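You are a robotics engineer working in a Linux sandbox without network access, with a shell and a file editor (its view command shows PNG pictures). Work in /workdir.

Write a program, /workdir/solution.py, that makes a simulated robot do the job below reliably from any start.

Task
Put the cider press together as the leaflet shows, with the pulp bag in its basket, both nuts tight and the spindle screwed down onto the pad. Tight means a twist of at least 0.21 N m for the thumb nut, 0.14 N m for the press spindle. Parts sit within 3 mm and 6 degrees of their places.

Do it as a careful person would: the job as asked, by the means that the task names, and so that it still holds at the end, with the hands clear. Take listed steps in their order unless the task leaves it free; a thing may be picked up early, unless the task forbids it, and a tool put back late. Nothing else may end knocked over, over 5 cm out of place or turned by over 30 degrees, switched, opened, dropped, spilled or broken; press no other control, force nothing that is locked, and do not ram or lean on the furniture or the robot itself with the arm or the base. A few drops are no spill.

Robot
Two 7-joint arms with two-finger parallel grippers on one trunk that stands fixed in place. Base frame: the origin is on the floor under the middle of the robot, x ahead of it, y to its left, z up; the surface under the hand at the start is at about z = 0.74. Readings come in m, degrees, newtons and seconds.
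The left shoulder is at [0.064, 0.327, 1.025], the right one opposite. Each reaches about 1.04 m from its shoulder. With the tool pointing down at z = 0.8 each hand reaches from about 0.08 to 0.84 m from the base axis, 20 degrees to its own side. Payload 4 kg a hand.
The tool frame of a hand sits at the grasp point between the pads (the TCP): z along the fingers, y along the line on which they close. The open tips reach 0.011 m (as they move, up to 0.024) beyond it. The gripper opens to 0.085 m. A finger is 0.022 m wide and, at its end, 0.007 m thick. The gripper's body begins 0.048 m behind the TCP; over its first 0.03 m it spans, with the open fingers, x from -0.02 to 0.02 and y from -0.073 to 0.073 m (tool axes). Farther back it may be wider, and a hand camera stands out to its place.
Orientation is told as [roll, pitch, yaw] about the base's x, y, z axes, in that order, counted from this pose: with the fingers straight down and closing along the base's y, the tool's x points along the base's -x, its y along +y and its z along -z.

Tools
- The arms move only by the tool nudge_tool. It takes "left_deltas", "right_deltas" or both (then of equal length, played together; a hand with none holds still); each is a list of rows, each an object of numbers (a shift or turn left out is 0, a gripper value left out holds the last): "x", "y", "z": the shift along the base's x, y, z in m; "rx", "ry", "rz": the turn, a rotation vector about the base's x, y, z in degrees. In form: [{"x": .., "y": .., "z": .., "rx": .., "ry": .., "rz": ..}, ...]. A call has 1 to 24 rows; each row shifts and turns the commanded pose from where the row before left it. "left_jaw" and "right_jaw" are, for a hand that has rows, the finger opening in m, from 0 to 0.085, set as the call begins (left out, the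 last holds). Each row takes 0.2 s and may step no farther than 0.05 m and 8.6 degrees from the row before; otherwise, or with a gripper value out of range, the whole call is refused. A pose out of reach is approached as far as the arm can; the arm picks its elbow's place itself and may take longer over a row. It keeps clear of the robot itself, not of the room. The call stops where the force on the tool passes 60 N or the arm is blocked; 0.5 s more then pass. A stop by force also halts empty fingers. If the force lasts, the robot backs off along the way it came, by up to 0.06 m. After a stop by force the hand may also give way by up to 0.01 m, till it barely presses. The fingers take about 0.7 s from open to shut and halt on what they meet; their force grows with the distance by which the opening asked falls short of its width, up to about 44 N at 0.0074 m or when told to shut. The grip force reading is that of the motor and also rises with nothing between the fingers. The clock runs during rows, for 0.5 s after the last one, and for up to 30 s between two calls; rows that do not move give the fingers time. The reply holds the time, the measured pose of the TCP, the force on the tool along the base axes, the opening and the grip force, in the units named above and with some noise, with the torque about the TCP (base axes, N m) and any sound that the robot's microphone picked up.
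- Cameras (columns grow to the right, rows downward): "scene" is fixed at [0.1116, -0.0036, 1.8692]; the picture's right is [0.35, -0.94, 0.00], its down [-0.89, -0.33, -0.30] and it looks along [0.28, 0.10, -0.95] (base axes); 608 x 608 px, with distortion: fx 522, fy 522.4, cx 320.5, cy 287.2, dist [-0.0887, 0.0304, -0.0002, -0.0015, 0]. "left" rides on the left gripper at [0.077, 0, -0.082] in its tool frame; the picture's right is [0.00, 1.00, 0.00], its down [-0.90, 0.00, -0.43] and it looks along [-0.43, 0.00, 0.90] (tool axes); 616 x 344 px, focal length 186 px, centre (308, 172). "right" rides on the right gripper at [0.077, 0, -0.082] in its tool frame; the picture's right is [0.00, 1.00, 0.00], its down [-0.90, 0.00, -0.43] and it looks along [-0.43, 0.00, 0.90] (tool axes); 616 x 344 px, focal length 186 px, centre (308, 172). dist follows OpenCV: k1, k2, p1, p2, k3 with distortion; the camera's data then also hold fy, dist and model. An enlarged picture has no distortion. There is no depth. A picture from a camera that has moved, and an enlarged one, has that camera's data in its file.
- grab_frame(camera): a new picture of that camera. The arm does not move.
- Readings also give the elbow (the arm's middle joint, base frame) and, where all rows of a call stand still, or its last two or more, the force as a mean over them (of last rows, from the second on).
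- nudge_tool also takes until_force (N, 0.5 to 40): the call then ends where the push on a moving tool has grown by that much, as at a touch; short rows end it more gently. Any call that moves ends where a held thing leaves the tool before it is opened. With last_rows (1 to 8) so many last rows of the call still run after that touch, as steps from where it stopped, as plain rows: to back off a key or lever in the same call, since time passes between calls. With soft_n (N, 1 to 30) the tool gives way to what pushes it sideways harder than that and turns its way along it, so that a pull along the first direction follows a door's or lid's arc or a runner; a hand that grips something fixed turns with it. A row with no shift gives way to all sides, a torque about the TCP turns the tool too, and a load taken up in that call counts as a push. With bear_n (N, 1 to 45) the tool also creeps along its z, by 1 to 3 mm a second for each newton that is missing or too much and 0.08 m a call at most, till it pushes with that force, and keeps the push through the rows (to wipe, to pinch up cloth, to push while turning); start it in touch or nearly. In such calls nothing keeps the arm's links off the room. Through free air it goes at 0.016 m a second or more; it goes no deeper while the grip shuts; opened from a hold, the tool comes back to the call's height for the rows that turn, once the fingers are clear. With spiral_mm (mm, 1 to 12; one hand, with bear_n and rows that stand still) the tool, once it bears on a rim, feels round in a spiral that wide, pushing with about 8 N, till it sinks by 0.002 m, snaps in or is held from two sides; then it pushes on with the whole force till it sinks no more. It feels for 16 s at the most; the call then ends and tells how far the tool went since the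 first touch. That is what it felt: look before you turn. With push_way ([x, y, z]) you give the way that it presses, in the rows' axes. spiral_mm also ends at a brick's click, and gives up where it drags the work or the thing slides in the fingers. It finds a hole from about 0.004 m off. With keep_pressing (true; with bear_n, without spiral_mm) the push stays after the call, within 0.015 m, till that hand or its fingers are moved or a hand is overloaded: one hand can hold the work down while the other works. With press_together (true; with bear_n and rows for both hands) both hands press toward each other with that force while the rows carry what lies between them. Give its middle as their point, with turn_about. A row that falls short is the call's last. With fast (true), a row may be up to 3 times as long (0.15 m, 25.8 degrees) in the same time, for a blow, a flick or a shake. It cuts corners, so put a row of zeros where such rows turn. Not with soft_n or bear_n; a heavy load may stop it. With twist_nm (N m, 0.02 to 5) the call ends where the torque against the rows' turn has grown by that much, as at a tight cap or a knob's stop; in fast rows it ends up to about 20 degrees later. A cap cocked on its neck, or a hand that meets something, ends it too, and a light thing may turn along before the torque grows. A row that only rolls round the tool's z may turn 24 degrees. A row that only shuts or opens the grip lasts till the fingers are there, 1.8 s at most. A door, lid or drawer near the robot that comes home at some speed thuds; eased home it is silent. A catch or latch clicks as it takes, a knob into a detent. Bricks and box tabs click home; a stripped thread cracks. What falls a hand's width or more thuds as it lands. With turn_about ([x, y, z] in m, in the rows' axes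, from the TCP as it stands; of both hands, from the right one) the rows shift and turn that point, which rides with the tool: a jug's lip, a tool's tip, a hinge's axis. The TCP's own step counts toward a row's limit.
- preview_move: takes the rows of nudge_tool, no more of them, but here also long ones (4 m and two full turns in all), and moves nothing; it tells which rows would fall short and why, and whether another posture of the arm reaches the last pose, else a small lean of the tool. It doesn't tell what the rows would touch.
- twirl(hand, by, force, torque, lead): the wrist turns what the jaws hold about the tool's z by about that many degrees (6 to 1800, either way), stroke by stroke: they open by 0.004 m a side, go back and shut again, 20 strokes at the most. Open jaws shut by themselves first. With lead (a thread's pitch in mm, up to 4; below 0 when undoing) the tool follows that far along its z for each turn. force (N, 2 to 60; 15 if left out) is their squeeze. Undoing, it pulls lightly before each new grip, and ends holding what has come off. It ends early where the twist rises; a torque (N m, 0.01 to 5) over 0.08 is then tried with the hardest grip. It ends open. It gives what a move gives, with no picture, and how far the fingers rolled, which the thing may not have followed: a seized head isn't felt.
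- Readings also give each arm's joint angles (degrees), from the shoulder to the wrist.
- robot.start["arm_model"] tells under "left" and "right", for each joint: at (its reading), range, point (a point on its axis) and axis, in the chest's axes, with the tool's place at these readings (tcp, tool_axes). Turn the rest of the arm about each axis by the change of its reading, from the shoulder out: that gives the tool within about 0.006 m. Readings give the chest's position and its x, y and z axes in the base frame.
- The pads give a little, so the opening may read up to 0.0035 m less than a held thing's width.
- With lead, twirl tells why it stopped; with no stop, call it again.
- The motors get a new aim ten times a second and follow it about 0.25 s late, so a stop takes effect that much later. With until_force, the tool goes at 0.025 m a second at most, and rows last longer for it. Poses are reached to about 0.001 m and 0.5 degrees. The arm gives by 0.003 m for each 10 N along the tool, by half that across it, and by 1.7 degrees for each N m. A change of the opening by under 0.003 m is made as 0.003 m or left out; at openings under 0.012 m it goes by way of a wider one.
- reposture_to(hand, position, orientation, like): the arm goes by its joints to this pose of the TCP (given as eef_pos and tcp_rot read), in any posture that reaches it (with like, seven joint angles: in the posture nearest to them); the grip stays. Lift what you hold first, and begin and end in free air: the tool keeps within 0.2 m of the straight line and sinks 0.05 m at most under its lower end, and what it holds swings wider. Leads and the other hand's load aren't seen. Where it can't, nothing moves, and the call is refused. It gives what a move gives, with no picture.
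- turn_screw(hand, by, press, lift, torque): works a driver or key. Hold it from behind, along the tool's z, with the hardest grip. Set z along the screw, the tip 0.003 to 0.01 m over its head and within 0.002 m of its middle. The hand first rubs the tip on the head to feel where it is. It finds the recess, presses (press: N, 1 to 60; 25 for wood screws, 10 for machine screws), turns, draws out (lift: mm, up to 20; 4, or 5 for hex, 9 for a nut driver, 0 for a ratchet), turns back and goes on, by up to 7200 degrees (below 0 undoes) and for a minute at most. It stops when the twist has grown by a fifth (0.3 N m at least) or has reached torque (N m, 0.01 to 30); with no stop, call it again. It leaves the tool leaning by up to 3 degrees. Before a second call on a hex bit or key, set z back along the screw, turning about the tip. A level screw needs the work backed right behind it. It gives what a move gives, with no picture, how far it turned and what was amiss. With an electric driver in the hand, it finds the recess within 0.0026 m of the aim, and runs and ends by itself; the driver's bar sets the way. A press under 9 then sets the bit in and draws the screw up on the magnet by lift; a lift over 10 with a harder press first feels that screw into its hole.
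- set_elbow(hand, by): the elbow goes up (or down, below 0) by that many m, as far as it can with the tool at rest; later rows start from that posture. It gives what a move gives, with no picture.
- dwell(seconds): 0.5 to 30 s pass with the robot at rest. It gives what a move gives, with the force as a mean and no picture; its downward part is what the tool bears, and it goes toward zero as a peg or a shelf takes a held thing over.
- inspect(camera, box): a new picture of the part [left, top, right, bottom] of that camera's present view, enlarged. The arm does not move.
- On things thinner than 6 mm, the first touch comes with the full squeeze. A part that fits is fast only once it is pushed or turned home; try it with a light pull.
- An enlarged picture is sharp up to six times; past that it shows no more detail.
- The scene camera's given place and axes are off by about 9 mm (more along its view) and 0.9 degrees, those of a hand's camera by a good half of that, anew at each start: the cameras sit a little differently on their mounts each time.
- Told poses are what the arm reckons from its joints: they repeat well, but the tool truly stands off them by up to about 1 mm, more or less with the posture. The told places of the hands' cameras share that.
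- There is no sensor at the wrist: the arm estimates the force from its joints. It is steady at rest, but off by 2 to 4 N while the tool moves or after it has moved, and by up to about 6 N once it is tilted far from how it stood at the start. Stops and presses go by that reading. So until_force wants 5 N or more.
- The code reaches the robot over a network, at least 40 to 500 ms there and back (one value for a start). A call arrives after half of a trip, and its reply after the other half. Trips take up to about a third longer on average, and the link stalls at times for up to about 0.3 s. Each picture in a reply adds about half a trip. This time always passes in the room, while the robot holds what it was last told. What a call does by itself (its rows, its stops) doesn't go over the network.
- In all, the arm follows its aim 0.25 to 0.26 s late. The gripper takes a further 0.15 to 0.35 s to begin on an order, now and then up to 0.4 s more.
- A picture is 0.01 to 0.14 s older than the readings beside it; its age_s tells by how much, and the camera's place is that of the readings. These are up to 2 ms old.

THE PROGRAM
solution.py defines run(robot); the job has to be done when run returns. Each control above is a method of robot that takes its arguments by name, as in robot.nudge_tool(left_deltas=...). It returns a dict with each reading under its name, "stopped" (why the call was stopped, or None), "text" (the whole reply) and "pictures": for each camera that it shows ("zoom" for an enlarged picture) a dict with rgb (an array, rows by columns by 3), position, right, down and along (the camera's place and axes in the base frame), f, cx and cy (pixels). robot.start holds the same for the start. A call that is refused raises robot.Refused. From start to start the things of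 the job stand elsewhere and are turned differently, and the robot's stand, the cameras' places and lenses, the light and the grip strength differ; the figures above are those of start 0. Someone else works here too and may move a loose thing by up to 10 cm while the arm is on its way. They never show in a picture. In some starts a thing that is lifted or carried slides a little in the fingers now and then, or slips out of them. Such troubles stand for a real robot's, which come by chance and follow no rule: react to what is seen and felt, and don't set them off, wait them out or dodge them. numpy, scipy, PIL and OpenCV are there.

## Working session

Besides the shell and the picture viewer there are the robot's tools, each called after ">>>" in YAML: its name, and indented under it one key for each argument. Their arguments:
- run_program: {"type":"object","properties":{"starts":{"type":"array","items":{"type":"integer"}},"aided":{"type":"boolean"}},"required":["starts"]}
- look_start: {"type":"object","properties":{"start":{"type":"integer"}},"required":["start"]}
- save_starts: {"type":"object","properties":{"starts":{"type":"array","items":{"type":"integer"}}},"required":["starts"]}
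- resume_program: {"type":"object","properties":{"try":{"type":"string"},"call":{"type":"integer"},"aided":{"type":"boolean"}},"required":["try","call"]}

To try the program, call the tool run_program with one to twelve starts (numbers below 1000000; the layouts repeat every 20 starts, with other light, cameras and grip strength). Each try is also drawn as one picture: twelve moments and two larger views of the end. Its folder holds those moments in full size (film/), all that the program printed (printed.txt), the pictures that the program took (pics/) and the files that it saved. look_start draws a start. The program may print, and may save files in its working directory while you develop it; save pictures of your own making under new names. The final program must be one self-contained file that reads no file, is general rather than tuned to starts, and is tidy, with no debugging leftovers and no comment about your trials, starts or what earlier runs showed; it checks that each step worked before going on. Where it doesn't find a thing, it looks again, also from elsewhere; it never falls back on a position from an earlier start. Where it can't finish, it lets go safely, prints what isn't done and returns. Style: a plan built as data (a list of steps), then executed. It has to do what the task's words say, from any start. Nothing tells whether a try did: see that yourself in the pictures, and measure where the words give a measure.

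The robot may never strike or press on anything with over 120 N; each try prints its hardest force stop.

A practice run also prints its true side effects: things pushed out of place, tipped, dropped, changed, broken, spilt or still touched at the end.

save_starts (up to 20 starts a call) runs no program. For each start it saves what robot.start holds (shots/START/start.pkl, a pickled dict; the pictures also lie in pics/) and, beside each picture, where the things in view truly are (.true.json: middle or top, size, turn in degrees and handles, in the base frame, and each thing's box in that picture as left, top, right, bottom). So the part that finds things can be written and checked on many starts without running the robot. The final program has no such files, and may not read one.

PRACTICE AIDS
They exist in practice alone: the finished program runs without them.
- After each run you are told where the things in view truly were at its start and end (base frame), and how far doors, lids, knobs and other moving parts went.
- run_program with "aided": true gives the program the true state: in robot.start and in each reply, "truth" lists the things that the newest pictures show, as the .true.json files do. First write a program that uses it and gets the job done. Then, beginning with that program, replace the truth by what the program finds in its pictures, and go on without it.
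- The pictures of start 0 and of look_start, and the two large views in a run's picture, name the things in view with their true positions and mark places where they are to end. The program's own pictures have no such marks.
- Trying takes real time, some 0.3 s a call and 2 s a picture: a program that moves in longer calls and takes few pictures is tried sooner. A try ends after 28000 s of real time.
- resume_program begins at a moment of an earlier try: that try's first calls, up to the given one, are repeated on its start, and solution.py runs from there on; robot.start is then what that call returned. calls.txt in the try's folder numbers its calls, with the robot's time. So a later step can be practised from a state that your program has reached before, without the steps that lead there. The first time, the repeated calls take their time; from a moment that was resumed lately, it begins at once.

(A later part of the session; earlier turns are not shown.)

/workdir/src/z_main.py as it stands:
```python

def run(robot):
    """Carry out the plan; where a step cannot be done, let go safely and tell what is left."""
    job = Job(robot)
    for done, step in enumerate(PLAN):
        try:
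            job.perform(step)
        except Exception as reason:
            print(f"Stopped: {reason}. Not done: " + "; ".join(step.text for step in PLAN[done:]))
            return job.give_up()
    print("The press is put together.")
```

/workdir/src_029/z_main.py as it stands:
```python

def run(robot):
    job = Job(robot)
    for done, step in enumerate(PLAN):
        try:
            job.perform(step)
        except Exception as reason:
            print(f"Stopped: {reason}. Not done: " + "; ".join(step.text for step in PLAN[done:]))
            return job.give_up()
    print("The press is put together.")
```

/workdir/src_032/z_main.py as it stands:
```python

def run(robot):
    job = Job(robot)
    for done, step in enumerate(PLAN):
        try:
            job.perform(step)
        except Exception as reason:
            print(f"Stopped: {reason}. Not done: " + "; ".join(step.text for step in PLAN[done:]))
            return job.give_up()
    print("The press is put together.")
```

```bash
cd /workdir && cat dbg.py; cat L; cat S; cat tmp/simall
```

```text
# ---- development harness
import pickle, time as _time, traceback, base64, zlib
np.set_printoptions(suppress=True, linewidth=200, precision=4)
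_print = print
def log(*a):
    with open('log.txt', 'a') as f: f.write(' '.join(str(x) for x in a).replace('array', '') + '\n')
def print(*a): log('PRINT', *a); _print(*a)
PICS = []; STATE = {'n': 0, 'truth': None, 'job': None}
def short(v):
    if isinstance(v, list) and v and isinstance(v[0], dict):
        return f"{len(v)}r" + str([round(sum(r.get(k, 0) for r in v) * m, 1) for k, m in (('x', 1e3), ('y', 1e3), ('z', 1e3), ('rx', 1), ('ry', 1), ('rz', 1))]).replace(' ', '')
    return round(v, 4) if isinstance(v, float) else v
class Spy:
    def __init__(s, robot): s.r = robot; s.start = robot.start; s.Refused = robot.Refused; STATE['truth'] = robot.start.get('truth')
    def __getattr__(s, name):
        def call(**k):
            r = getattr(s.r, name)(**k); STATE['n'] += 1
            if r.get('truth'): STATE['truth'] = r['truth']
            h = k.get('hand') or k.get('camera') or ('left' if 'left_deltas' in k else 'right')
            t = f"  #{STATE['n']} {name[:6]} {h[0]} " + ' '.join(f"{a.replace(h + '_', '')}={short(v)}" for a, v in k.items() if a not in ('hand', 'camera', 'like', 'position', 'orientation'))
            if h + '_eef_pos' in r:
                arm = [a for a in STATE['job'].arms if a.side == h][0]
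                R = Rotation.from_euler('xyz', r[h + '_tcp_rot'], degrees=True).as_matrix() @ TOOL_DOWN
                t += f" t={r['time_s']} p={(1e3 * (r[h + '_eef_pos'] - arm.offset)).round(1)} e={(1e3 * (r[h + '_eef_pos'] - arm.offset - arm.aim[:3, 3])).round(1)}{rotvec(R @ arm.aim[:3, :3].T).round(1)} F={np.round(r[h + '_ft_force']).astype(int)} Tz={r[h + '_wrist_torque'][2]} w={r[h + '_gripper_width'] * 1e3:.1f} q={np.round(r[h + '_joint angles']).astype(int)}"
                extra = (r['text'].split('chest axes')[-1] + '\n').split('\n', 1)[-1]
                extra = ' | '.join(l for l in extra.split('\n') if l.strip() and not l.startswith('truth') and l != r['stopped'])[:400]
                if r['stopped'] or extra: t += f" STOP={(r['stopped'] or '').replace('the force on the tool changed by as much as was asked', 'felt').split('; the commanded')[0][:140]} {extra}"
            log(' '.join(t.split()).replace('[ ', '['))
            return r
        return call
def d6(a, b):
    D = inverse(a) @ b
    return np.r_[1e3 * D[:3, 3], rotvec(D[:3, :3])].round(1)
def true_of(thing):
    T = [t for t in STATE['truth'] or [] if t['name'] == thing.kind.name and 'centre' in t]
    if not T: return ''
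    c = apply(thing.pose, thing.kind.shape.corners().mean(0) * ([1, 1, 1] if thing.kind is BASE else UP)); t = min(T, key=lambda t: np.linalg.norm(t['centre'] - c))
    return f"true-est {(1e3 * (t['centre'] - c)).round(1)} yaw {wrap(t['yaw'] - yaw_of(thing.pose), thing.kind.period or 1):.1f} tilt {t.get('tilt')} c {t['centre']}"
def after(cls, name, fn):
    old = getattr(cls, name)
    def new(s, *a, **k):
        t0 = _time.process_time(); pre = fn.pre(s, *a, **k) if hasattr(fn, 'pre') else None
        r = old(s, *a, **k); fn(s, r, pre, _time.process_time() - t0, *a, **k); return r
    setattr(cls, name, new)
def _pic(s, v, pre, dt, *a, **k):
    PICS.append(dict(n=STATE['n'], hand=s.side, jpg=cv2.imencode('.png', v.rgb)[1], f=v.f, centre=v.centre, told=v.told, mount=s.mount.copy(), w=s.opening, held=s.held and (s.held.kind.name, s.hold),
                     things=[(t.kind.name, t.pose.copy(), t.held) for t in s.scene.things], truth=STATE['truth']))
after(Arm, 'picture', _pic)
after(Job, 'calibrate', lambda s, r, pre, dt, arm, v: log('CAL', arm.side, d6(np.eye(4), arm.mount), np.round(rotvec(arm.mount[:3, :3]), 2), f'{dt:.1f}s'))
after(Job, 'survey', lambda s, r, pre, dt: [log('FOUND', t.kind.name, t.pose[:3, 3].round(3), round(yaw_of(t.pose)), round(lean_of(t.pose)), true_of(t)) for t in s.scene.things if t.kind is not STAVE])
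def _loc(s, r, pre, dt, t, v): log('LOCATE', t.kind.name, d6(pre, t.pose), true_of(t), f'{dt:.1f}s')
_loc.pre = lambda s, t, v: t.pose
after(Job, 'locate', _loc)
def _hold(s, r, pre, dt, arm, v): log('HOLD', f'{dt:.1f}s', d6(np.eye(4), frame([0, 0, -0.018]) @ arm.hold @ inverse(pre) @ frame([0, 0, 0.018])), true_of(Thing(arm.held.kind, v.tool @ arm.hold)), 'PRIOR', true_of(Thing(arm.held.kind, v.tool @ pre)).split(' tilt')[0])
_hold.pre = lambda s, arm, v: arm.hold
after(Job, 'check_hold', _hold)
after(Job, 'choose', lambda s, g, pre, dt, t, p: log('CHOOSE', t.kind.name, g.arm.side, g.grip.point, 'yaw', round(yaw_of(g.tool)), 'lean', round(lean_of(g.tool)), 'final' if g.place is p else ('stage', s.seat(g.place)[:3, 3], round(lean_of(s.seat(g.place)))), f'{dt:.1f}s'))
after(Job, 'lower', lambda s, r, pre, dt, arm, p, tool, *a: log('LOWER', r, (1e3 * (arm.pose[:3, 3] - tool[:3, 3])).round(1)))
after(Job, 'sits', lambda s, r, pre, dt, t, p, v: log('CONFIRM', t.kind.name, r, d6(most_like(p.entries(s.seat(p)), t.pose), t.pose), true_of(t)))
after(Job, 'catch_thread', lambda s, r, pre, dt, arm, p: log('THREAD', r, (1e3 * (arm.held.pose[:3, 3] - s.seat(p)[:3, 3])).round(1)))
after(Job, 'touch_top', lambda s, r, pre, dt, arm, t, y: log('TOUCH', round(1e3 * (t.pose[2, 3] - s.seat(t.place)[2, 3]), 1)))
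after(Job, 'seek', lambda s, r, pre, dt, t: log('SEEK', t.kind.name, t.pose[:3, 3].round(3), round(yaw_of(t.pose)), round(lean_of(t.pose)), true_of(t)))
def _lu(s, r, pre, dt, arm, p, tool): log('LINEUP', d6(tool, r), f'{dt:.1f}s')
after(Job, 'line_up', _lu)
_fit = fit
def fit(shape, pose, views, doubt, *a, **k):
    p, sh = _fit(shape, pose, views, doubt, *a, **k)
    if STATE.get('verbose') and (any(shape is t.mark for t in TARGETS + [RACK_HOLE] if t) or k.get('widths', (0,))[0] == 8): log('   fit', 'tip' if 'widths' in k else 'mark', d6(pose, p), round(sh, 2))
    if k.get('pad_views'): log('   calfit', round(sh, 2))
    return p, sh
_refine = refine
def refine(kind, pose, views, *a, **k):
    p, sh = _refine(kind, pose, views, *a, **k)
    if STATE.get('verbose') and kind is not RACK: log('   refine', kind.name, d6(pose, p), round(sh, 2))
    return p, sh
_guesses = guesses
def guesses(kind, rest, floor, *a):
    for g in _guesses(kind, rest, floor, *a):
        if STATE.get('verbose') and kind is not RACK and (rest is not kind.rests[0] or floor > TABLE or kind.upsets): log('   guess', kind.name, kind.rests.index(rest), round(g[0], 2), g[1][:3, 3].round(3))
        yield g
KINDS = {k.name: k for k in list(globals().values()) if isinstance(k, Kind)}
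TARGETS = [s.details[0] if s.details else None for s in PLAN]
def snapshot(job, k):
    T = job.scene.things
    return dict(k=k, n=STATE['n'], fence=job.scene.fence, outline=job.outline, start=STATE['start'],
                things=[(t.kind.name, t.pose, T.index(t.on) if t.on else None, TARGETS.index(t.place) if t.place else None, job.arms.index(t.arm) if t.arm else None) for t in T],
                arms=[dict(mount=a.mount.copy(), offset=a.offset, aim=a.aim) for a in job.arms])
RESUME = None; SNAPS = {}; LAST = 99; SKIP = False
_init = Job.__init__
def _new_init(job, spy):
    snap = STATE['snap'] = RESUME and pickle.loads(zlib.decompress(base64.b64decode(RESUME)))
    now = spy.start
    if snap: spy.start = snap['start']
    STATE['start'] = {k: v for k, v in spy.start.items() if k not in ('pictures', 'truth', 'text')}
    STATE['start']['pictures'] = {h: {**spy.start['pictures'][h], 'rgb': np.zeros((9, 9, 3), np.uint8)} for h in ('left', 'right')}
    _init(job, spy); STATE['job'] = job
    if snap:
        STATE['n'] = snap['n']; job.scene.fence = snap['fence']; job.outline = snap['outline']
        job.scene.things = [Thing(KINDS[t[0]], t[1]) for t in snap['things']]
        for t, d in zip(job.scene.things, snap['things']):
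            t.on = None if d[2] is None else job.scene.things[d[2]]
            t.place = None if d[3] is None else TARGETS[d[3]]; t.arm = None if d[4] is None else job.arms[d[4]]; t.disturbed = bool(t.arm)
        job.scene.surveyed = True
        for a, d in zip(job.arms, snap['arms']):
            a.mount[:] = d['mount']; a.offset = d['offset']; a.aim = d['aim']
        r = now if 'left_eef_pos' in now else spy.dwell(seconds=0.5)
        for a in job.arms:
            a.note(r)
            if snap.get('sync'): a.aim = a.pose
Job.__init__ = _new_init
_perform = Job.perform
def _new_perform(job, step):
    k = [s is step for s in PLAN].index(True)
    if STATE['snap'] and k < STATE['snap']['k'] or k > LAST: return
    if k: SNAPS[k] = snapshot(job, k); STATE['verbose'] = True
    if k == LAST: return extra(job)
    if SKIP and step.action is Job.tighten: return
    log('STEP', k, step.text, 'after call', STATE['n'], 'cpu', round(_time.process_time()))
    try: _perform(job, step)
    except Exception:
        log(traceback.format_exc()); raise
Job.perform = _new_perform
_run = run
def run(robot):
    try: _run(Spy(robot))
    except Exception:
        log(traceback.format_exc()); _print(traceback.format_exc()[-600:])
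    pickle.dump(dict(pics=PICS, snaps=SNAPS), open('log.pkl', 'wb'))
def extra(job): pass
#!/bin/bash
# L run : short log (no plain moves)
sed 's/ q=\[[^]]* \([-0-9]*\)\]/ q7=\1/' runs/$1/log.txt | grep -v inspec | grep -E -v '^#[0-9]+ nudge_ . deltas=[^ ]* (jaw=[0-9.]* )?(until_force=8 )?t=[^S]*$' | cut -c1-${2:-300}
#!/bin/bash
# S run step [width]: short log of one step
awk -v k=$2 '/^STEP/{on=($2==k)} on' runs/$1/log.txt | sed 's/ q=\[[^]]* \([-0-9]*\)\]/ q7=\1/; s/ t=[0-9.]*//; s/nudge_ //; s/deltas=//; s/stopped in row [0-9]* ([a-z]* hand): //; s/until_force/uf/; s/-0\.0\b/0/g; s/0\.0\b/0/g' | grep -v inspec | grep -E -v '^#[0-9]+ . [^ ]* (jaw=[0-9.]* )?(uf=8 )?p=[^S]*$' | sed 's/  */ /g' | cut -c1-${3:-190}
#!/bin/bash
m=$((($1+$2)/2))
(OMP_NUM_THREADS=1 ./py tmp/sim.py $1 $m > tmp/s1.txt &  OMP_NUM_THREADS=1 ./py tmp/sim.py $m $2 > tmp/s2.txt; wait); cat tmp/s1.txt tmp/s2.txt | grep -c ' ok '; cat tmp/s1.txt tmp/s2.txt | grep -E 'FAIL|: the|: there|\[|Error|[0-9][0-9]s ' | cut -c1-260
```

```bash
cd /workdir && time tmp/simall 0 20; time ./py tmp/surv.py '026_start2[01]' | tail -30
```

```text
20
026_start20 6 17s 5 []
026_start21 6 16s 5 ['pulp bag 1121', 'apple 96']
real	1m10.054s
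user	2m15.099s
sys	0m0.549s

real	0m34.274s
user	0m43.387s
sys	0m0.395s
```

```bash
cd /workdir && cat tmp/surv.py; grep FOUND runs/026_start21/log.txt; head -c 1500 runs/026_start21/printed.txt
```

```text
"""replay the finding of things on logged surveys: surv.py RUNGLOB [part n]"""
from dev import *
import time
runs=sorted(sum([glob.glob('runs/'+g) for g in sys.argv[1].split(',')],[]))
if len(sys.argv)>2: runs=runs[int(sys.argv[2])::int(sys.argv[3])]
for d in runs:
    try: D=pickle.load(open(d+'/log.pkl','rb'))
    except Exception: continue
    n1=D['snaps'][1]['n'] if 1 in D['snaps'] else 10**9
    pics=[p for p in D['pics'] if p['n']<=n1]
    P=[p for p in pics if abs((p['told'])[2,3]-1.14)<0.01 and abs(p['f']-262)<8]
    if 1 in D['snaps']: M={h:a['mount'] for h,a in zip(('left','right'),D['snaps'][1]['arms'])}
    else: continue
    V=[as_view(p,M[p['hand']]) for p in P[:6]]
    sc=Scene(); t0=time.time(); out=[]
    for kind,count in INVENTORY:
        while len(sc.of(kind))<count and sc.add(kind,V): pass
        if len(sc.of(kind))<count and kind is not APPLE: out.append('NO '+kind.name)
    old=D['snaps'][1]['things']
    for t in sc.things:
        if t.kind is STAVE: continue
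        o=[x for x in old if x[0]==t.kind.name]
        e=min([apart(x[1],t.pose) for x in o] or [9])
        if e>0.004: out.append(f'{t.kind.name} {e*1e3:.0f}')
    print(d[5:],len(V),f'{time.time()-t0:.0f}s',len(sc.of(APPLE)),out,flush=True)
put the pulp bag in the basket: the pulp bag is not where it should be
put the pulp bag in the basket: the pulp bag is not where it should be
put the pulp bag in the basket: the pulp bag is not where it should be
put the pulp bag in the basket: the pulp bag is not where it should be
put the pulp bag in the basket: the pulp bag is not where it should be
Stopped: the pulp bag is not where it should be. Not done: put the pulp bag in the basket; lay the pressing plate on the bag; set the pressure pad on the plate; lay the cross beam over the studs; start the first thumb nut on its thread; tighten the first thumb nut; start the second thumb nut on its thread; tighten the second thumb nut; start the spindle on its thread; tighten the spindle; take the hands away
```

```bash
cd /workdir && sed -i 's/^\]\n\n\n\ndef run/X/' src/g_plan.py && tail -c 200 src/g_plan.py | cat -A | tail -4; head -c 100 src/z_main.py | cat -A | head -4; cp -r src src_033; ./build.py && wc -l solution.py
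```

```text
              thread=Thread(pitch=4, length=0.0178, depth=0.0048, torque=0.3)),$
    Step("take the hands away", Job.clear_hands),$
]$
$
$
def run(robot):$
    """Carry out the plan; where a step cannot be done, let go safely and tell what2024 solution.py
```

>>> run_program:
  starts: [100,101,102,103,104,105,106,107,108,109,110,111]

```text
start 100: the program ran to its end; ended at 1286 s after 596 calls; force stops 0; side effects: none; picture: runs/033_start100/film.png
truly, at the start (base frame, m): press base middle [0.413, 0.1, 0.831], turned -90.0 degrees; pocket ring middle [0.286, 0.373, 0.752], turned -76.0 degrees; stave middle [0.481, 0.507, 0.792], turned -104.0 degrees; stave middle [0.465, 0.444, 0.792], turned -104.0 degrees; stave middle [0.449, 0.38, 0.792], turned -104.0 degrees; stave middle [0.432, 0.316, 0.792], turned -104.0 degrees; stave middle [0.525, 0.496, 0.792], turned -104.0 degrees; stave middle [0.509, 0.432, 0.792], turned -104.0 degrees; stave middle [0.492, 0.368, 0.792], turned -104.0 degrees; stave middle [0.476, 0.305, 0.792], turned -104.0 degrees; top hoop middle [0.364, -0.138, 0.75], turned -96.0 degrees; pulp bag middle [0.273, 0.518, 0.784], turned 0.0 degrees; pressing plate middle [0.43, -0.383, 0.755], turned 52.0 degrees; pressure pad middle [0.256, 0.187, 0.748], turned -144.0 degrees; cross beam middle [0.571, -0.203, 0.748], turned -84.0 degrees; thumb nut middle [0.297, -0.275, 0.747], turned -77.0 degrees
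truly, at the end (base frame, m): press base middle [0.413, 0.1, 0.831], turned -90.0 degrees; pocket ring middle [0.424, 0.1, 0.788], turned -90.0 degrees; stave middle [0.474, 0.08, 0.826], turned 69.0 degrees; stave middle [0.375, 0.079, 0.826], turned 112.0 degrees; stave middle [0.404, 0.15, 0.826], turned 24.0 degrees; stave middle [0.444, 0.15, 0.826], turned 158.0 degrees; stave middle [0.446, 0.05, 0.826], turned -157.0 degrees; stave middle [0.404, 0.05, 0.826], turned 158.0 degrees; stave middle [0.374, 0.12, 0.826], turned -112.0 degrees; stave middle [0.474, 0.12, 0.826], turned 113.0 degrees; top hoop middle [0.425, 0.1, 0.864], turned -90.0 degrees; pulp bag middle [0.423, 0.101, 0.826], turned -74.0 degrees; pressing plate middle [0.425, 0.1, 0.863], turned 112.0 degrees; pressure pad middle [0.424, 0.101, 0.88], turned -143.0 degrees; cross beam middle [0.425, 0.101, 0.904], turned -90.0 degrees; thumb nut middle [0.425, -0.018, 0.919], turned 20.0 degrees
The press is put together.

start 101: the program ran to its end; ended at 2182 s after 796 calls; force stops 0; side effects: none; picture: runs/033_start101/film.png
truly, at the start (base frame, m): press base middle [0.401, 0.096, 0.831], turned -90.0 degrees; pocket ring middle [0.238, 0.376, 0.752], turned 77.0 degrees; stave middle [0.42, 0.524, 0.792], turned -96.0 degrees; stave middle [0.413, 0.459, 0.792], turned -96.0 degrees; stave middle [0.406, 0.393, 0.792], turned -96.0 degrees; stave middle [0.398, 0.327, 0.792], turned -96.0 degrees; stave middle [0.465, 0.519, 0.792], turned -96.0 degrees; stave middle [0.458, 0.454, 0.792], turned -96.0 degrees; stave middle [0.451, 0.388, 0.792], turned -96.0 degrees; stave middle [0.443, 0.322, 0.792], turned -96.0 degrees; top hoop middle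 [0.326, -0.153, 0.75], turned -107.0 degrees; pulp bag middle [0.278, 0.621, 0.784], turned 48.0 degrees; pressing plate middle [0.298, -0.322, 0.755], turned -28.0 degrees; pressure pad middle [0.582, 0.214, 0.748], turned 46.0 degrees; cross beam middle [0.509, -0.253, 0.748], turned -97.0 degrees; thumb nut middle [0.542, 0.093, 0.747], turned 148.0 degrees
truly, at the end (base frame, m): press base middle [0.401, 0.096, 0.831], turned -90.0 degrees; pocket ring middle [0.413, 0.096, 0.788], turned 1.0 degrees; stave middle [0.435, 0.047, 0.826], turned -156.0 degrees; stave middle [0.362, 0.115, 0.826], turned 69.0 degrees; stave middle [0.391, 0.146, 0.826], turned 24.0 degrees; stave middle [0.462, 0.118, 0.826], turned 113.0 degrees; stave middle [0.393, 0.045, 0.826], turned 158.0 degrees; stave middle [0.363, 0.075, 0.826], turned -66.0 degrees; stave middle [0.432, 0.146, 0.826], turned -21.0 degrees; stave middle [0.463, 0.076, 0.826], turned 69.0 degrees; top hoop middle [0.412, 0.096, 0.864], turned -89.0 degrees; pulp bag middle [0.411, 0.097, 0.826], turned -42.0 degrees; pressing plate middle [0.412, 0.096, 0.863], turned 18.0 degrees; pressure pad middle [0.413, 0.096, 0.88], turned 17.0 degrees; cross beam middle [0.412, 0.097, 0.904], turned -89.0 degrees; thumb nut middle [0.411, 0.214, 0.919], turned -114.0 degrees
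start the second thumb nut on its thread: the thumb nut is not where it should be
tighten the spindle: the spindle is not where it should be
tighten the spindle: the spindle is not where it should be
tighten the spindle: the spindle cannot be taken as it lies
tighten the spindle: the spindle is not where it should be
tighten the spindle: the spindle is not where it should be
Stopped: the spindle is not where it should be. Not done: tighten the spindle; take the hands away

start 102: the program ran to its end; ended at 1378 s after 656 calls; force stops 0; side effects: none; picture: runs/033_start102/film.png
truly, at the start (base frame, m): press base middle [0.468, -0.018, 0.831], turned -10.0 degrees; pocket ring middle [0.371, 0.243, 0.752], turned -95.0 degrees; stave middle [0.579, 0.439, 0.792], turned -110.0 degrees; stave middle [0.556, 0.377, 0.792], turned -110.0 degrees; stave middle [0.534, 0.315, 0.792], turned -110.0 degrees; stave middle [0.512, 0.253, 0.792], turned -110.0 degrees; stave middle [0.621, 0.424, 0.792], turned -110.0 degrees; stave middle [0.599, 0.362, 0.792], turned -110.0 degrees; stave middle [0.577, 0.3, 0.792], turned -110.0 degrees; stave middle [0.554, 0.238, 0.792], turned -110.0 degrees; top hoop middle [0.412, -0.245, 0.75], turned -93.0 degrees; pulp bag middle [0.396, 0.433, 0.784], turned -26.0 degrees; pressing plate middle [0.363, -0.474, 0.755], turned -65.0 degrees; pressure pad middle [0.678, -0.006, 0.748], turned -82.0 degrees; cross beam middle [0.554, -0.414, 0.748], turned 101.0 degrees; thumb nut middle [0.773, -0.32, 0.747], turned 170.0 degrees
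truly, at the end (base frame, m): press base middle [0.468, -0.018, 0.831], turned -10.0 degrees; pocket ring middle [0.471, -0.007, 0.788], turned -145.0 degrees; stave middle [0.516, -0.037, 0.826], turned 58.0 degrees; stave middle [0.418, -0.019, 0.826], turned 102.0 degrees; stave middle [0.459, 0.045, 0.826], turned 12.0 degrees; stave middle [0.5, 0.038, 0.826], turned -32.0 degrees; stave middle [0.482, -0.06, 0.826], turned -167.0 degrees; stave middle [0.442, -0.053, 0.826], turned -33.0 degrees; stave middle [0.425, 0.021, 0.826], turned -123.0 degrees; stave middle [0.523, 0.004, 0.826], turned -77.0 degrees; top hoop middle [0.471, -0.006, 0.864], turned -55.0 degrees; pulp bag middle [0.47, -0.007, 0.826], turned -80.0 degrees; pressing plate middle [0.47, -0.006, 0.863], turned 1.0 degrees; pressure pad middle [0.47, -0.006, 0.88], turned -62.0 degrees; cross beam middle [0.471, -0.006, 0.904], turned -10.0 degrees; thumb nut middle [0.587, -0.026, 0.919], turned -131.0 degrees
The press is put together.

start 103: the program ran to its end; ended at 1445 s after 611 calls; force stops 0; side effects: none; picture: runs/033_start103/film.png
truly, at the start (base frame, m): press base middle [0.389, 0.108, 0.831], turned -171.0 degrees; pocket ring middle [0.295, 0.325, 0.752], turned -100.0 degrees; stave middle [0.474, 0.563, 0.792], turned -98.0 degrees; stave middle [0.465, 0.498, 0.792], turned -98.0 degrees; stave middle [0.456, 0.432, 0.792], turned -98.0 degrees; stave middle [0.447, 0.367, 0.792], turned -98.0 degrees; stave middle [0.519, 0.557, 0.792], turned -98.0 degrees; stave middle [0.51, 0.491, 0.792], turned -98.0 degrees; stave middle [0.501, 0.426, 0.792], turned -98.0 degrees; stave middle [0.492, 0.361, 0.792], turned -98.0 degrees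; top hoop middle [0.338, -0.135, 0.75], turned -169.0 degrees; pulp bag middle [0.334, 0.502, 0.784], turned 76.0 degrees; pressing plate middle [0.404, -0.36, 0.755], turned 90.0 degrees; pressure pad middle [0.491, -0.1, 0.748], turned -90.0 degrees; cross beam middle [0.57, -0.188, 0.748], turned 82.0 degrees; thumb nut middle [0.624, 0.015, 0.747], turned 57.0 degrees
truly, at the end (base frame, m): press base middle [0.389, 0.108, 0.831], turned -171.0 degrees; pocket ring middle [0.392, 0.097, 0.788], turned -126.0 degrees; stave middle [0.42, 0.052, 0.826], turned -148.0 degrees; stave middle [0.346, 0.069, 0.826], turned 122.0 degrees; stave middle [0.363, 0.143, 0.826], turned 32.0 degrees; stave middle [0.404, 0.149, 0.826], turned -13.0 degrees; stave middle [0.444, 0.085, 0.826], turned -103.0 degrees; stave middle [0.38, 0.044, 0.826], turned 167.0 degrees; stave middle [0.339, 0.109, 0.826], turned -104.0 degrees; stave middle [0.438, 0.125, 0.826], turned -59.0 degrees; top hoop middle [0.391, 0.096, 0.864], turned -171.0 degrees; pulp bag middle [0.391, 0.097, 0.826], turned 9.0 degrees; pressing plate middle [0.391, 0.097, 0.863], turned 158.0 degrees; pressure pad middle [0.391, 0.096, 0.88], turned -67.0 degrees; cross beam middle [0.392, 0.097, 0.904], turned 9.0 degrees; thumb nut middle [0.508, 0.115, 0.919], turned -167.0 degrees
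The press is put together.

start 104: the program ran to its end; ended at 1477 s after 633 calls; force stops 0; side effects: none; picture: runs/033_start104/film.png
truly, at the start (base frame, m): press base middle [0.397, -0.035, 0.831], turned 179.0 degrees; pocket ring middle [0.341, 0.22, 0.752], turned -82.0 degrees; stave middle [0.475, 0.375, 0.792], turned -91.0 degrees; stave middle [0.474, 0.309, 0.792], turned -91.0 degrees; stave middle [0.474, 0.243, 0.792], turned -91.0 degrees; stave middle [0.473, 0.177, 0.792], turned -91.0 degrees; stave middle [0.52, 0.375, 0.792], turned -91.0 degrees; stave middle [0.519, 0.309, 0.792], turned -91.0 degrees; stave middle [0.519, 0.243, 0.792], turned -91.0 degrees; stave middle [0.518, 0.177, 0.792], turned -91.0 degrees; top hoop middle [0.388, -0.29, 0.75], turned 79.0 degrees; pulp bag middle [0.333, 0.401, 0.784], turned -51.0 degrees; pressing plate middle [0.338, -0.518, 0.755], turned -56.0 degrees; pressure pad middle [0.639, -0.162, 0.748], turned 69.0 degrees; cross beam middle [0.529, -0.312, 0.748], turned -81.0 degrees; thumb nut middle [0.62, -0.306, 0.747], turned -24.0 degrees
truly, at the end (base frame, m): press base middle [0.397, -0.035, 0.831], turned 179.0 degrees; pocket ring middle [0.397, -0.046, 0.788], turned -91.0 degrees; stave middle [0.417, -0.096, 0.826], turned -159.0 degrees; stave middle [0.347, -0.065, 0.826], turned -69.0 degrees; stave middle [0.377, 0.004, 0.826], turned -158.0 degrees; stave middle [0.448, -0.026, 0.826], turned -69.0 degrees; stave middle [0.447, -0.067, 0.826], turned -114.0 degrees; stave middle [0.376, -0.095, 0.826], turned -24.0 degrees; stave middle [0.348, -0.024, 0.826], turned -113.0 degrees; stave middle [0.419, 0.003, 0.826], turned -24.0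 degrees; top hoop middle [0.397, -0.046, 0.864], turned 134.0 degrees; pulp bag middle [0.397, -0.047, 0.826], turned -113.0 degrees; pressing plate middle [0.397, -0.046, 0.863], turned 18.0 degrees; pressure pad middle [0.397, -0.046, 0.88], turned 82.0 degrees; cross beam middle [0.397, -0.046, 0.904], turned 179.0 degrees; thumb nut middle [0.515, -0.049, 0.919], turned 92.0 degrees
The press is put together.

start 105: the program ran to its end; ended at 1435 s after 673 calls; force stops 0; side effects: none; picture: runs/033_start105/film.png
truly, at the start (base frame, m): press base middle [0.427, 0.003, 0.831], turned 177.0 degrees; pocket ring middle [0.299, 0.27, 0.752], turned 80.0 degrees; stave middle [0.433, 0.439, 0.792], turned -94.0 degrees; stave middle [0.429, 0.373, 0.792], turned -94.0 degrees; stave middle [0.424, 0.307, 0.792], turned -94.0 degrees; stave middle [0.42, 0.242, 0.792], turned -94.0 degrees; stave middle [0.478, 0.436, 0.792], turned -94.0 degrees; stave middle [0.474, 0.37, 0.792], turned -94.0 degrees; stave middle [0.469, 0.304, 0.792], turned -94.0 degrees; stave middle [0.465, 0.239, 0.792], turned -94.0 degrees; top hoop middle [0.327, -0.25, 0.75], turned -85.0 degrees; pulp bag middle [0.317, 0.452, 0.784], turned -118.0 degrees; pressing plate middle [0.388, -0.429, 0.755], turned -29.0 degrees; pressure pad middle [0.506, -0.228, 0.748], turned -180.0 degrees; cross beam middle [0.591, -0.306, 0.748], turned -176.0 degrees; thumb nut middle [0.632, -0.391, 0.747], turned -143.0 degrees
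truly, at the end (base frame, m): press base middle [0.427, 0.003, 0.831], turned 177.0 degrees; pocket ring middle [0.427, -0.009, 0.788], turned 42.0 degrees; stave middle [0.476, -0.032, 0.826], turned -115.0 degrees; stave middle [0.377, -0.027, 0.826], turned -70.0 degrees; stave middle [0.409, 0.042, 0.826], turned 20.0 degrees; stave middle [0.451, 0.04, 0.826], turned -25.0 degrees; stave middle [0.446, -0.059, 0.826], turned 20.0 degrees; stave middle [0.405, -0.057, 0.826], turned -25.0 degrees; stave middle [0.378, 0.014, 0.826], turned -115.0 degrees; stave middle [0.478, 0.01, 0.826], turned -70.0 degrees; top hoop middle [0.427, -0.009, 0.864], turned -47.0 degrees; pulp bag middle [0.427, -0.008, 0.826], turned -166.0 degrees; pressing plate middle [0.427, -0.009, 0.863], turned 28.0 degrees; pressure pad middle [0.427, -0.01, 0.88], turned -152.0 degrees; cross beam middle [0.426, -0.009, 0.904], turned 177.0 degrees; thumb nut middle [0.545, -0.014, 0.919], turned -9.0 degrees
put the pulp bag in the basket: the pulp bag is not where it should be
The press is put together.

start 106: the program ran to its end; ended at 1300 s after 599 calls; force stops 0; side effects: none; picture: runs/033_start106/film.png
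truly, at the start (base frame, m): press base middle [0.489, -0.04, 0.831], turned -94.0 degrees; pocket ring middle [0.369, 0.233, 0.752], turned 116.0 degrees; stave middle [0.505, 0.36, 0.792], turned -86.0 degrees; stave middle [0.509, 0.294, 0.792], turned -86.0 degrees; stave middle [0.514, 0.228, 0.792], turned -86.0 degrees; stave middle [0.518, 0.162, 0.792], turned -86.0 degrees; stave middle [0.55, 0.363, 0.792], turned -86.0 degrees; stave middle [0.554, 0.297, 0.792], turned -86.0 degrees; stave middle [0.558, 0.231, 0.792], turned -86.0 degrees; stave middle [0.563, 0.165, 0.792], turned -86.0 degrees; top hoop middle [0.442, -0.285, 0.75], turned -91.0 degrees; pulp bag middle [0.304, 0.393, 0.784], turned 90.0 degrees; pressing plate middle [0.385, -0.503, 0.755], turned 169.0 degrees; pressure pad middle [0.29, -0.063, 0.748], turned -162.0 degrees; cross beam middle [0.565, -0.334, 0.748], turned -88.0 degrees; thumb nut middle [0.701, -0.368, 0.747], turned -29.0 degrees
truly, at the end (base frame, m): press base middle [0.489, -0.04, 0.831], turned -94.0 degrees; pocket ring middle [0.501, -0.04, 0.788], turned 87.0 degrees; stave middle [0.519, -0.091, 0.826], turned 19.0 degrees; stave middle [0.45, -0.058, 0.826], turned -71.0 degrees; stave middle [0.483, 0.01, 0.826], turned 19.0 degrees; stave middle [0.525, 0.009, 0.826], turned 154.0 degrees; stave middle [0.549, -0.064, 0.826], turned -116.0 degrees; stave middle [0.478, -0.089, 0.826], turned -26.0 degrees; stave middle [0.453, -0.017, 0.826], turned -116.0 degrees; stave middle [0.552, -0.023, 0.826], turned -70.0 degrees; top hoop middle [0.502, -0.04, 0.864], turned -48.0 degrees; pulp bag middle [0.499, -0.039, 0.826], turned 41.0 degrees; pressing plate middle [0.502, -0.04, 0.863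], turned -136.0 degrees; pressure pad middle [0.502, -0.04, 0.88], turned 178.0 degrees; cross beam middle [0.501, -0.04, 0.904], turned -94.0 degrees; thumb nut middle [0.492, -0.158, 0.919], turned 121.0 degrees
The press is put together.

start 107: the program ran to its end; ended at 1386 s after 655 calls; force stops 0; side effects: none; picture: runs/033_start107/film.png
truly, at the start (base frame, m): press base middle [0.471, -0.012, 0.831], turned 19.0 degrees; pocket ring middle [0.373, 0.247, 0.752], turned -122.0 degrees; stave middle [0.529, 0.424, 0.792], turned -92.0 degrees; stave middle [0.527, 0.358, 0.792], turned -92.0 degrees; stave middle [0.525, 0.292, 0.792], turned -92.0 degrees; stave middle [0.523, 0.226, 0.792], turned -92.0 degrees; stave middle [0.574, 0.422, 0.792], turned -92.0 degrees; stave middle [0.572, 0.356, 0.792], turned -92.0 degrees; stave middle [0.57, 0.29, 0.792], turned -92.0 degrees; stave middle [0.568, 0.225, 0.792], turned -92.0 degrees; top hoop middle [0.359, -0.309, 0.75], turned 1.0 degrees; pulp bag middle [0.407, 0.46, 0.784], turned -45.0 degrees; pressing plate middle [0.321, -0.473, 0.755], turned 18.0 degrees; pressure pad middle [0.473, -0.345, 0.748], turned 175.0 degrees; cross beam middle [0.627, -0.332, 0.748], turned 44.0 degrees; thumb nut middle [0.44, -0.504, 0.747], turned -145.0 degrees
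truly, at the end (base frame, m): press base middle [0.471, -0.012, 0.831], turned 19.0 degrees; pocket ring middle [0.468, -0.002, 0.788], turned -115.0 degrees; stave middle [0.504, -0.042, 0.826], turned -138.0 degrees; stave middle [0.427, -0.038, 0.826], turned -48.0 degrees; stave middle [0.431, 0.038, 0.826], turned -138.0 degrees; stave middle [0.508, 0.034, 0.826], turned -48.0 degrees; stave middle [0.522, -0.004, 0.826], turned -92.0 degrees; stave middle [0.465, -0.055, 0.826], turned -3.0 degrees; stave middle [0.414, 0.001, 0.826], turned -93.0 degrees; stave middle [0.47, 0.052, 0.826], turned -3.0 degrees; top hoop middle [0.467, -0.002, 0.864], turned 20.0 degrees; pulp bag middle [0.467, -0.001, 0.826], turned -101.0 degrees; pressing plate middle [0.467, -0.002, 0.863], turned 82.0 degrees; pressure pad middle [0.467, -0.003, 0.88], turned -136.0 degrees; cross beam middle [0.468, -0.001, 0.904], turned 19.0 degrees; thumb nut middle [0.356, -0.039, 0.919], turned 22.0 degrees
The press is put together.

start 108: the program ran to its end; ended at 2096 s after 787 calls; force stops 0; side effects: none; picture: runs/033_start108/film.png
truly, at the start (base frame, m): press base middle [0.479, 0.064, 0.831], turned 15.0 degrees; pocket ring middle [0.428, 0.301, 0.752], turned 13.0 degrees; stave middle [0.619, 0.455, 0.792], turned -86.0 degrees; stave middle [0.624, 0.389, 0.792], turned -86.0 degrees; stave middle [0.628, 0.323, 0.792], turned -86.0 degrees; stave middle [0.633, 0.258, 0.792], turned -86.0 degrees; stave middle [0.664, 0.458, 0.792], turned -86.0 degrees; stave middle [0.669, 0.392, 0.792], turned -86.0 degrees; stave middle [0.673, 0.326, 0.792], turned -86.0 degrees; stave middle [0.678, 0.261, 0.792], turned -86.0 degrees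; top hoop middle [0.463, -0.181, 0.75], turned -168.0 degrees; pulp bag middle [0.422, 0.469, 0.784], turned 135.0 degrees; pressing plate middle [0.441, -0.379, 0.755], turned -173.0 degrees; pressure pad middle [0.556, -0.405, 0.748], turned -140.0 degrees; cross beam middle [0.643, -0.22, 0.748], turned -85.0 degrees; thumb nut middle [0.68, 0.081, 0.747], turned -119.0 degrees
truly, at the end (base frame, m): press base middle [0.479, 0.064, 0.831], turned 15.0 degrees; pocket ring middle [0.476, 0.075, 0.788], turned -77.0 degrees; stave middle [0.432, 0.044, 0.826], turned -54.0 degrees; stave middle [0.445, 0.119, 0.826], turned 36.0 degrees; stave middle [0.52, 0.107, 0.826], turned -54.0 degrees; stave middle [0.507, 0.032, 0.826], turned -144.0 degrees; stave middle [0.467, 0.022, 0.826], turned -9.0 degrees; stave middle [0.422, 0.084, 0.826], turned -99.0 degrees; stave middle [0.485, 0.128, 0.826], turned -9.0 degrees; stave middle [0.529, 0.066, 0.826], turned -99.0 degrees; top hoop middle [0.476, 0.076, 0.864], turned -121.0 degrees; pulp bag middle [0.476, 0.076, 0.826], turned 74.0 degrees; pressing plate middle [0.476, 0.075, 0.863], turned -114.0 degrees; pressure pad middle [0.476, 0.075, 0.88], turned -80.0 degrees; cross beam middle [0.477, 0.075, 0.904], turned -165.0 degrees; thumb nut middle [0.59, 0.106, 0.919], turned 25.0 degrees
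tighten the spindle: the spindle is not where it should be
tighten the spindle: the spindle is not where it should be
tighten the spindle: the spindle is not where it should be
tighten the spindle: the spindle cannot be taken as it lies
tighten the spindle: the spindle cannot be taken as it lies
Stopped: the spindle cannot be taken as it lies. Not done: tighten the spindle; take the hands away

start 109: the program ran to its end; ended at 1374 s after 633 calls; force stops 0; side effects: none; picture: runs/033_start109/film.png
truly, at the start (base frame, m): press base middle [0.356, 0.057, 0.831], turned -95.0 degrees; pocket ring middle [0.338, 0.3, 0.752], turned -73.0 degrees; stave middle [0.488, 0.454, 0.792], turned -92.0 degrees; stave middle [0.486, 0.388, 0.792], turned -92.0 degrees; stave middle [0.485, 0.322, 0.792], turned -92.0 degrees; stave middle [0.483, 0.256, 0.792], turned -92.0 degrees; stave middle [0.533, 0.453, 0.792], turned -92.0 degrees; stave middle [0.531, 0.387, 0.792], turned -92.0 degrees; stave middle [0.53, 0.321, 0.792], turned -92.0 degrees; stave middle [0.528, 0.255, 0.792], turned -92.0 degrees; top hoop middle [0.345, -0.196, 0.75], turned -95.0 degrees; pulp bag middle [0.386, 0.484, 0.784], turned 156.0 degrees; pressing plate middle [0.419, -0.454, 0.755], turned -73.0 degrees; pressure pad middle [0.327, -0.326, 0.748], turned -164.0 degrees; cross beam middle [0.593, -0.37, 0.748], turned -63.0 degrees; thumb nut middle [0.492, -0.123, 0.747], turned 78.0 degrees
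truly, at the end (base frame, m): press base middle [0.356, 0.057, 0.831], turned -95.0 degrees; pocket ring middle [0.367, 0.056, 0.788], turned -140.0 degrees; stave middle [0.342, 0.008, 0.826], turned -28.0 degrees; stave middle [0.319, 0.081, 0.826], turned -118.0 degrees; stave middle [0.393, 0.103, 0.826], turned -28.0 degrees; stave middle [0.415, 0.03, 0.826], turned -118.0 degrees; stave middle [0.383, 0.004, 0.826], turned 17.0 degrees; stave middle [0.316, 0.04, 0.826], turned -73.0 degrees; stave middle [0.352, 0.107, 0.826], turned 17.0 degrees; stave middle [0.419, 0.071, 0.826], turned -73.0 degrees; top hoop middle [0.367, 0.055, 0.864], turned -95.0 degrees; pulp bag middle [0.367, 0.057, 0.826], turned 91.0 degrees; pressing plate middle [0.367, 0.056, 0.863], turned -4.0 degrees; pressure pad middle [0.366, 0.056, 0.88], turned -124.0 degrees; cross beam middle [0.366, 0.056, 0.904], turned 84.0 degrees; thumb nut middle [0.356, -0.061, 0.919], turned 176.0 degrees
The press is put together.

start 110: the program ran to its end; ended at 1618 s after 649 calls; force stops 0; side effects: none; picture: runs/033_start110/film.png
truly, at the start (base frame, m): press base middle [0.433, 0.052, 0.831], turned 161.0 degrees; pocket ring middle [0.367, 0.337, 0.752], turned -97.0 degrees; stave middle [0.488, 0.444, 0.792], turned -89.0 degrees; stave middle [0.489, 0.378, 0.792], turned -89.0 degrees; stave middle [0.49, 0.312, 0.792], turned -89.0 degrees; stave middle [0.491, 0.246, 0.792], turned -89.0 degrees; stave middle [0.533, 0.445, 0.792], turned -89.0 degrees; stave middle [0.534, 0.379, 0.792], turned -89.0 degrees; stave middle [0.535, 0.313, 0.792], turned -89.0 degrees; stave middle [0.536, 0.247, 0.792], turned -89.0 degrees; top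 hoop middle [0.361, -0.181, 0.75], turned -92.0 degrees; pulp bag middle [0.702, 0.372, 0.784], turned -87.0 degrees; pressing plate middle [0.385, -0.414, 0.755], turned -177.0 degrees; pressure pad middle [0.484, -0.189, 0.748], turned -43.0 degrees; cross beam middle [0.616, -0.248, 0.748], turned -91.0 degrees; thumb nut middle [0.492, -0.272, 0.747], turned 118.0 degrees
truly, at the end (base frame, m): press base middle [0.433, 0.052, 0.831], turned 161.0 degrees; pocket ring middle [0.429, 0.042, 0.788], turned -154.0 degrees; stave middle [0.432, -0.013, 0.826], turned 3.0 degrees; stave middle [0.375, 0.039, 0.826], turned -87.0 degrees; stave middle [0.425, 0.096, 0.826], turned 3.0 degrees; stave middle [0.483, 0.045, 0.826], turned -87.0 degrees; stave middle [0.469, 0.006, 0.826], turned -132.0 degrees; stave middle [0.393, 0.001, 0.826], turned -42.0 degrees; stave middle [0.389, 0.078, 0.826], turned -132.0 degrees; stave middle [0.465, 0.082, 0.826], turned -42.0 degrees; top hoop middle [0.429, 0.041, 0.864], turned -65.0 degrees; pulp bag middle [0.428, 0.041, 0.826], turned -137.0 degrees; pressing plate middle [0.429, 0.041, 0.863], turned -125.0 degrees; pressure pad middle [0.429, 0.041, 0.88], turned -17.0 degrees; cross beam middle [0.429, 0.041, 0.904], turned 161.0 degrees; thumb nut middle [0.54, 0.002, 0.919], turned -115.0 degrees
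stand stave 1 in its pocket: the stave does not sit right
The press is put together.

start 111: the program ran to its end; ended at 280 s after 170 calls; force stops 0; side effects: none; picture: runs/033_start111/film.png
truly, at the start (base frame, m): press base middle [0.432, -0.05, 0.831], turned 174.0 degrees; pocket ring middle [0.287, 0.214, 0.752], turned 9.0 degrees; stave middle [0.423, 0.391, 0.792], turned -76.0 degrees; stave middle [0.44, 0.327, 0.792], turned -76.0 degrees; stave middle [0.456, 0.264, 0.792], turned -76.0 degrees; stave middle [0.473, 0.2, 0.792], turned -76.0 degrees; stave middle [0.467, 0.403, 0.792], turned -76.0 degrees; stave middle [0.483, 0.339, 0.792], turned -76.0 degrees; stave middle [0.5, 0.275, 0.792], turned -76.0 degrees; stave middle [0.516, 0.211, 0.792], turned -76.0 degrees; top hoop middle [0.309, -0.341, 0.75], turned -15.0 degrees; pulp bag middle [0.311, 0.383, 0.784], turned 19.0 degrees; pressing plate middle [0.32, -0.546, 0.755], turned 52.0 degrees; pressure pad middle [0.364, -0.205, 0.748], turned -180.0 degrees; cross beam middle [0.503, -0.379, 0.748], turned -90.0 degrees; thumb nut middle [0.442, -0.44, 0.747], turned -3.0 degrees
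truly, at the end (base frame, m): press base middle [0.432, -0.05, 0.831], turned 174.0 degrees; pocket ring middle [0.431, -0.062, 0.788], turned -51.0 degrees; stave middle [0.423, 0.391, 0.792], turned -76.0 degrees; stave middle [0.44, 0.328, 0.792], turned -76.0 degrees; stave middle [0.456, 0.264, 0.792], turned -76.0 degrees; stave middle [0.319, 0.128, 0.786], turned -60.0 degrees; stave middle [0.467, 0.403, 0.792], turned -76.0 degrees; stave middle [0.483, 0.339, 0.792], turned -76.0 degrees; stave middle [0.5, 0.275, 0.792], turned -76.0 degrees; stave middle [0.516, 0.211, 0.792], turned -76.0 degrees; top hoop middle [0.309, -0.341, 0.75], turned -15.0 degrees; pulp bag middle [0.311, 0.383, 0.784], turned 19.0 degrees; pressing plate middle [0.32, -0.546, 0.755], turned 52.0 degrees; pressure pad middle [0.364, -0.205, 0.748], turned -180.0 degrees; cross beam middle [0.503, -0.379, 0.748], turned -90.0 degrees; thumb nut middle [0.442, -0.44, 0.747], turned -3.0 degrees
stand stave 1 in its pocket: the pocket ring is not where it should be
stand stave 1 in its pocket: the pocket ring is not where it should be
stand stave 1 in its pocket: the pocket ring is not where it should be
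stand stave 1 in its pocket: the pocket ring is not where it should be
stand stave 1 in its pocket: the pocket ring is not where it should be
Stopped: the pocket ring is not where it should be. Not done: stand stave 1 in its pocket; stand stave 2 in its pocket; stand stave 3 in its pocket; stand stave 4 in its pocket; stand stave 5 in its pocket; stand stave 6 in its pocket; stand stave 7 in its pocket; stand stave 8 in its pocket; set the top hoop on the staves; put the pulp bag in the basket; lay the pressing plate on the bag; set the pressure pad on the plate; lay the cross beam over the studs; start the first thumb nut on its thread; tighten the first thumb nut; start the second thumb nut on its thread; tighten the second thumb nut; start the spindle on its thread; tighten the spindle; take the hands away
```

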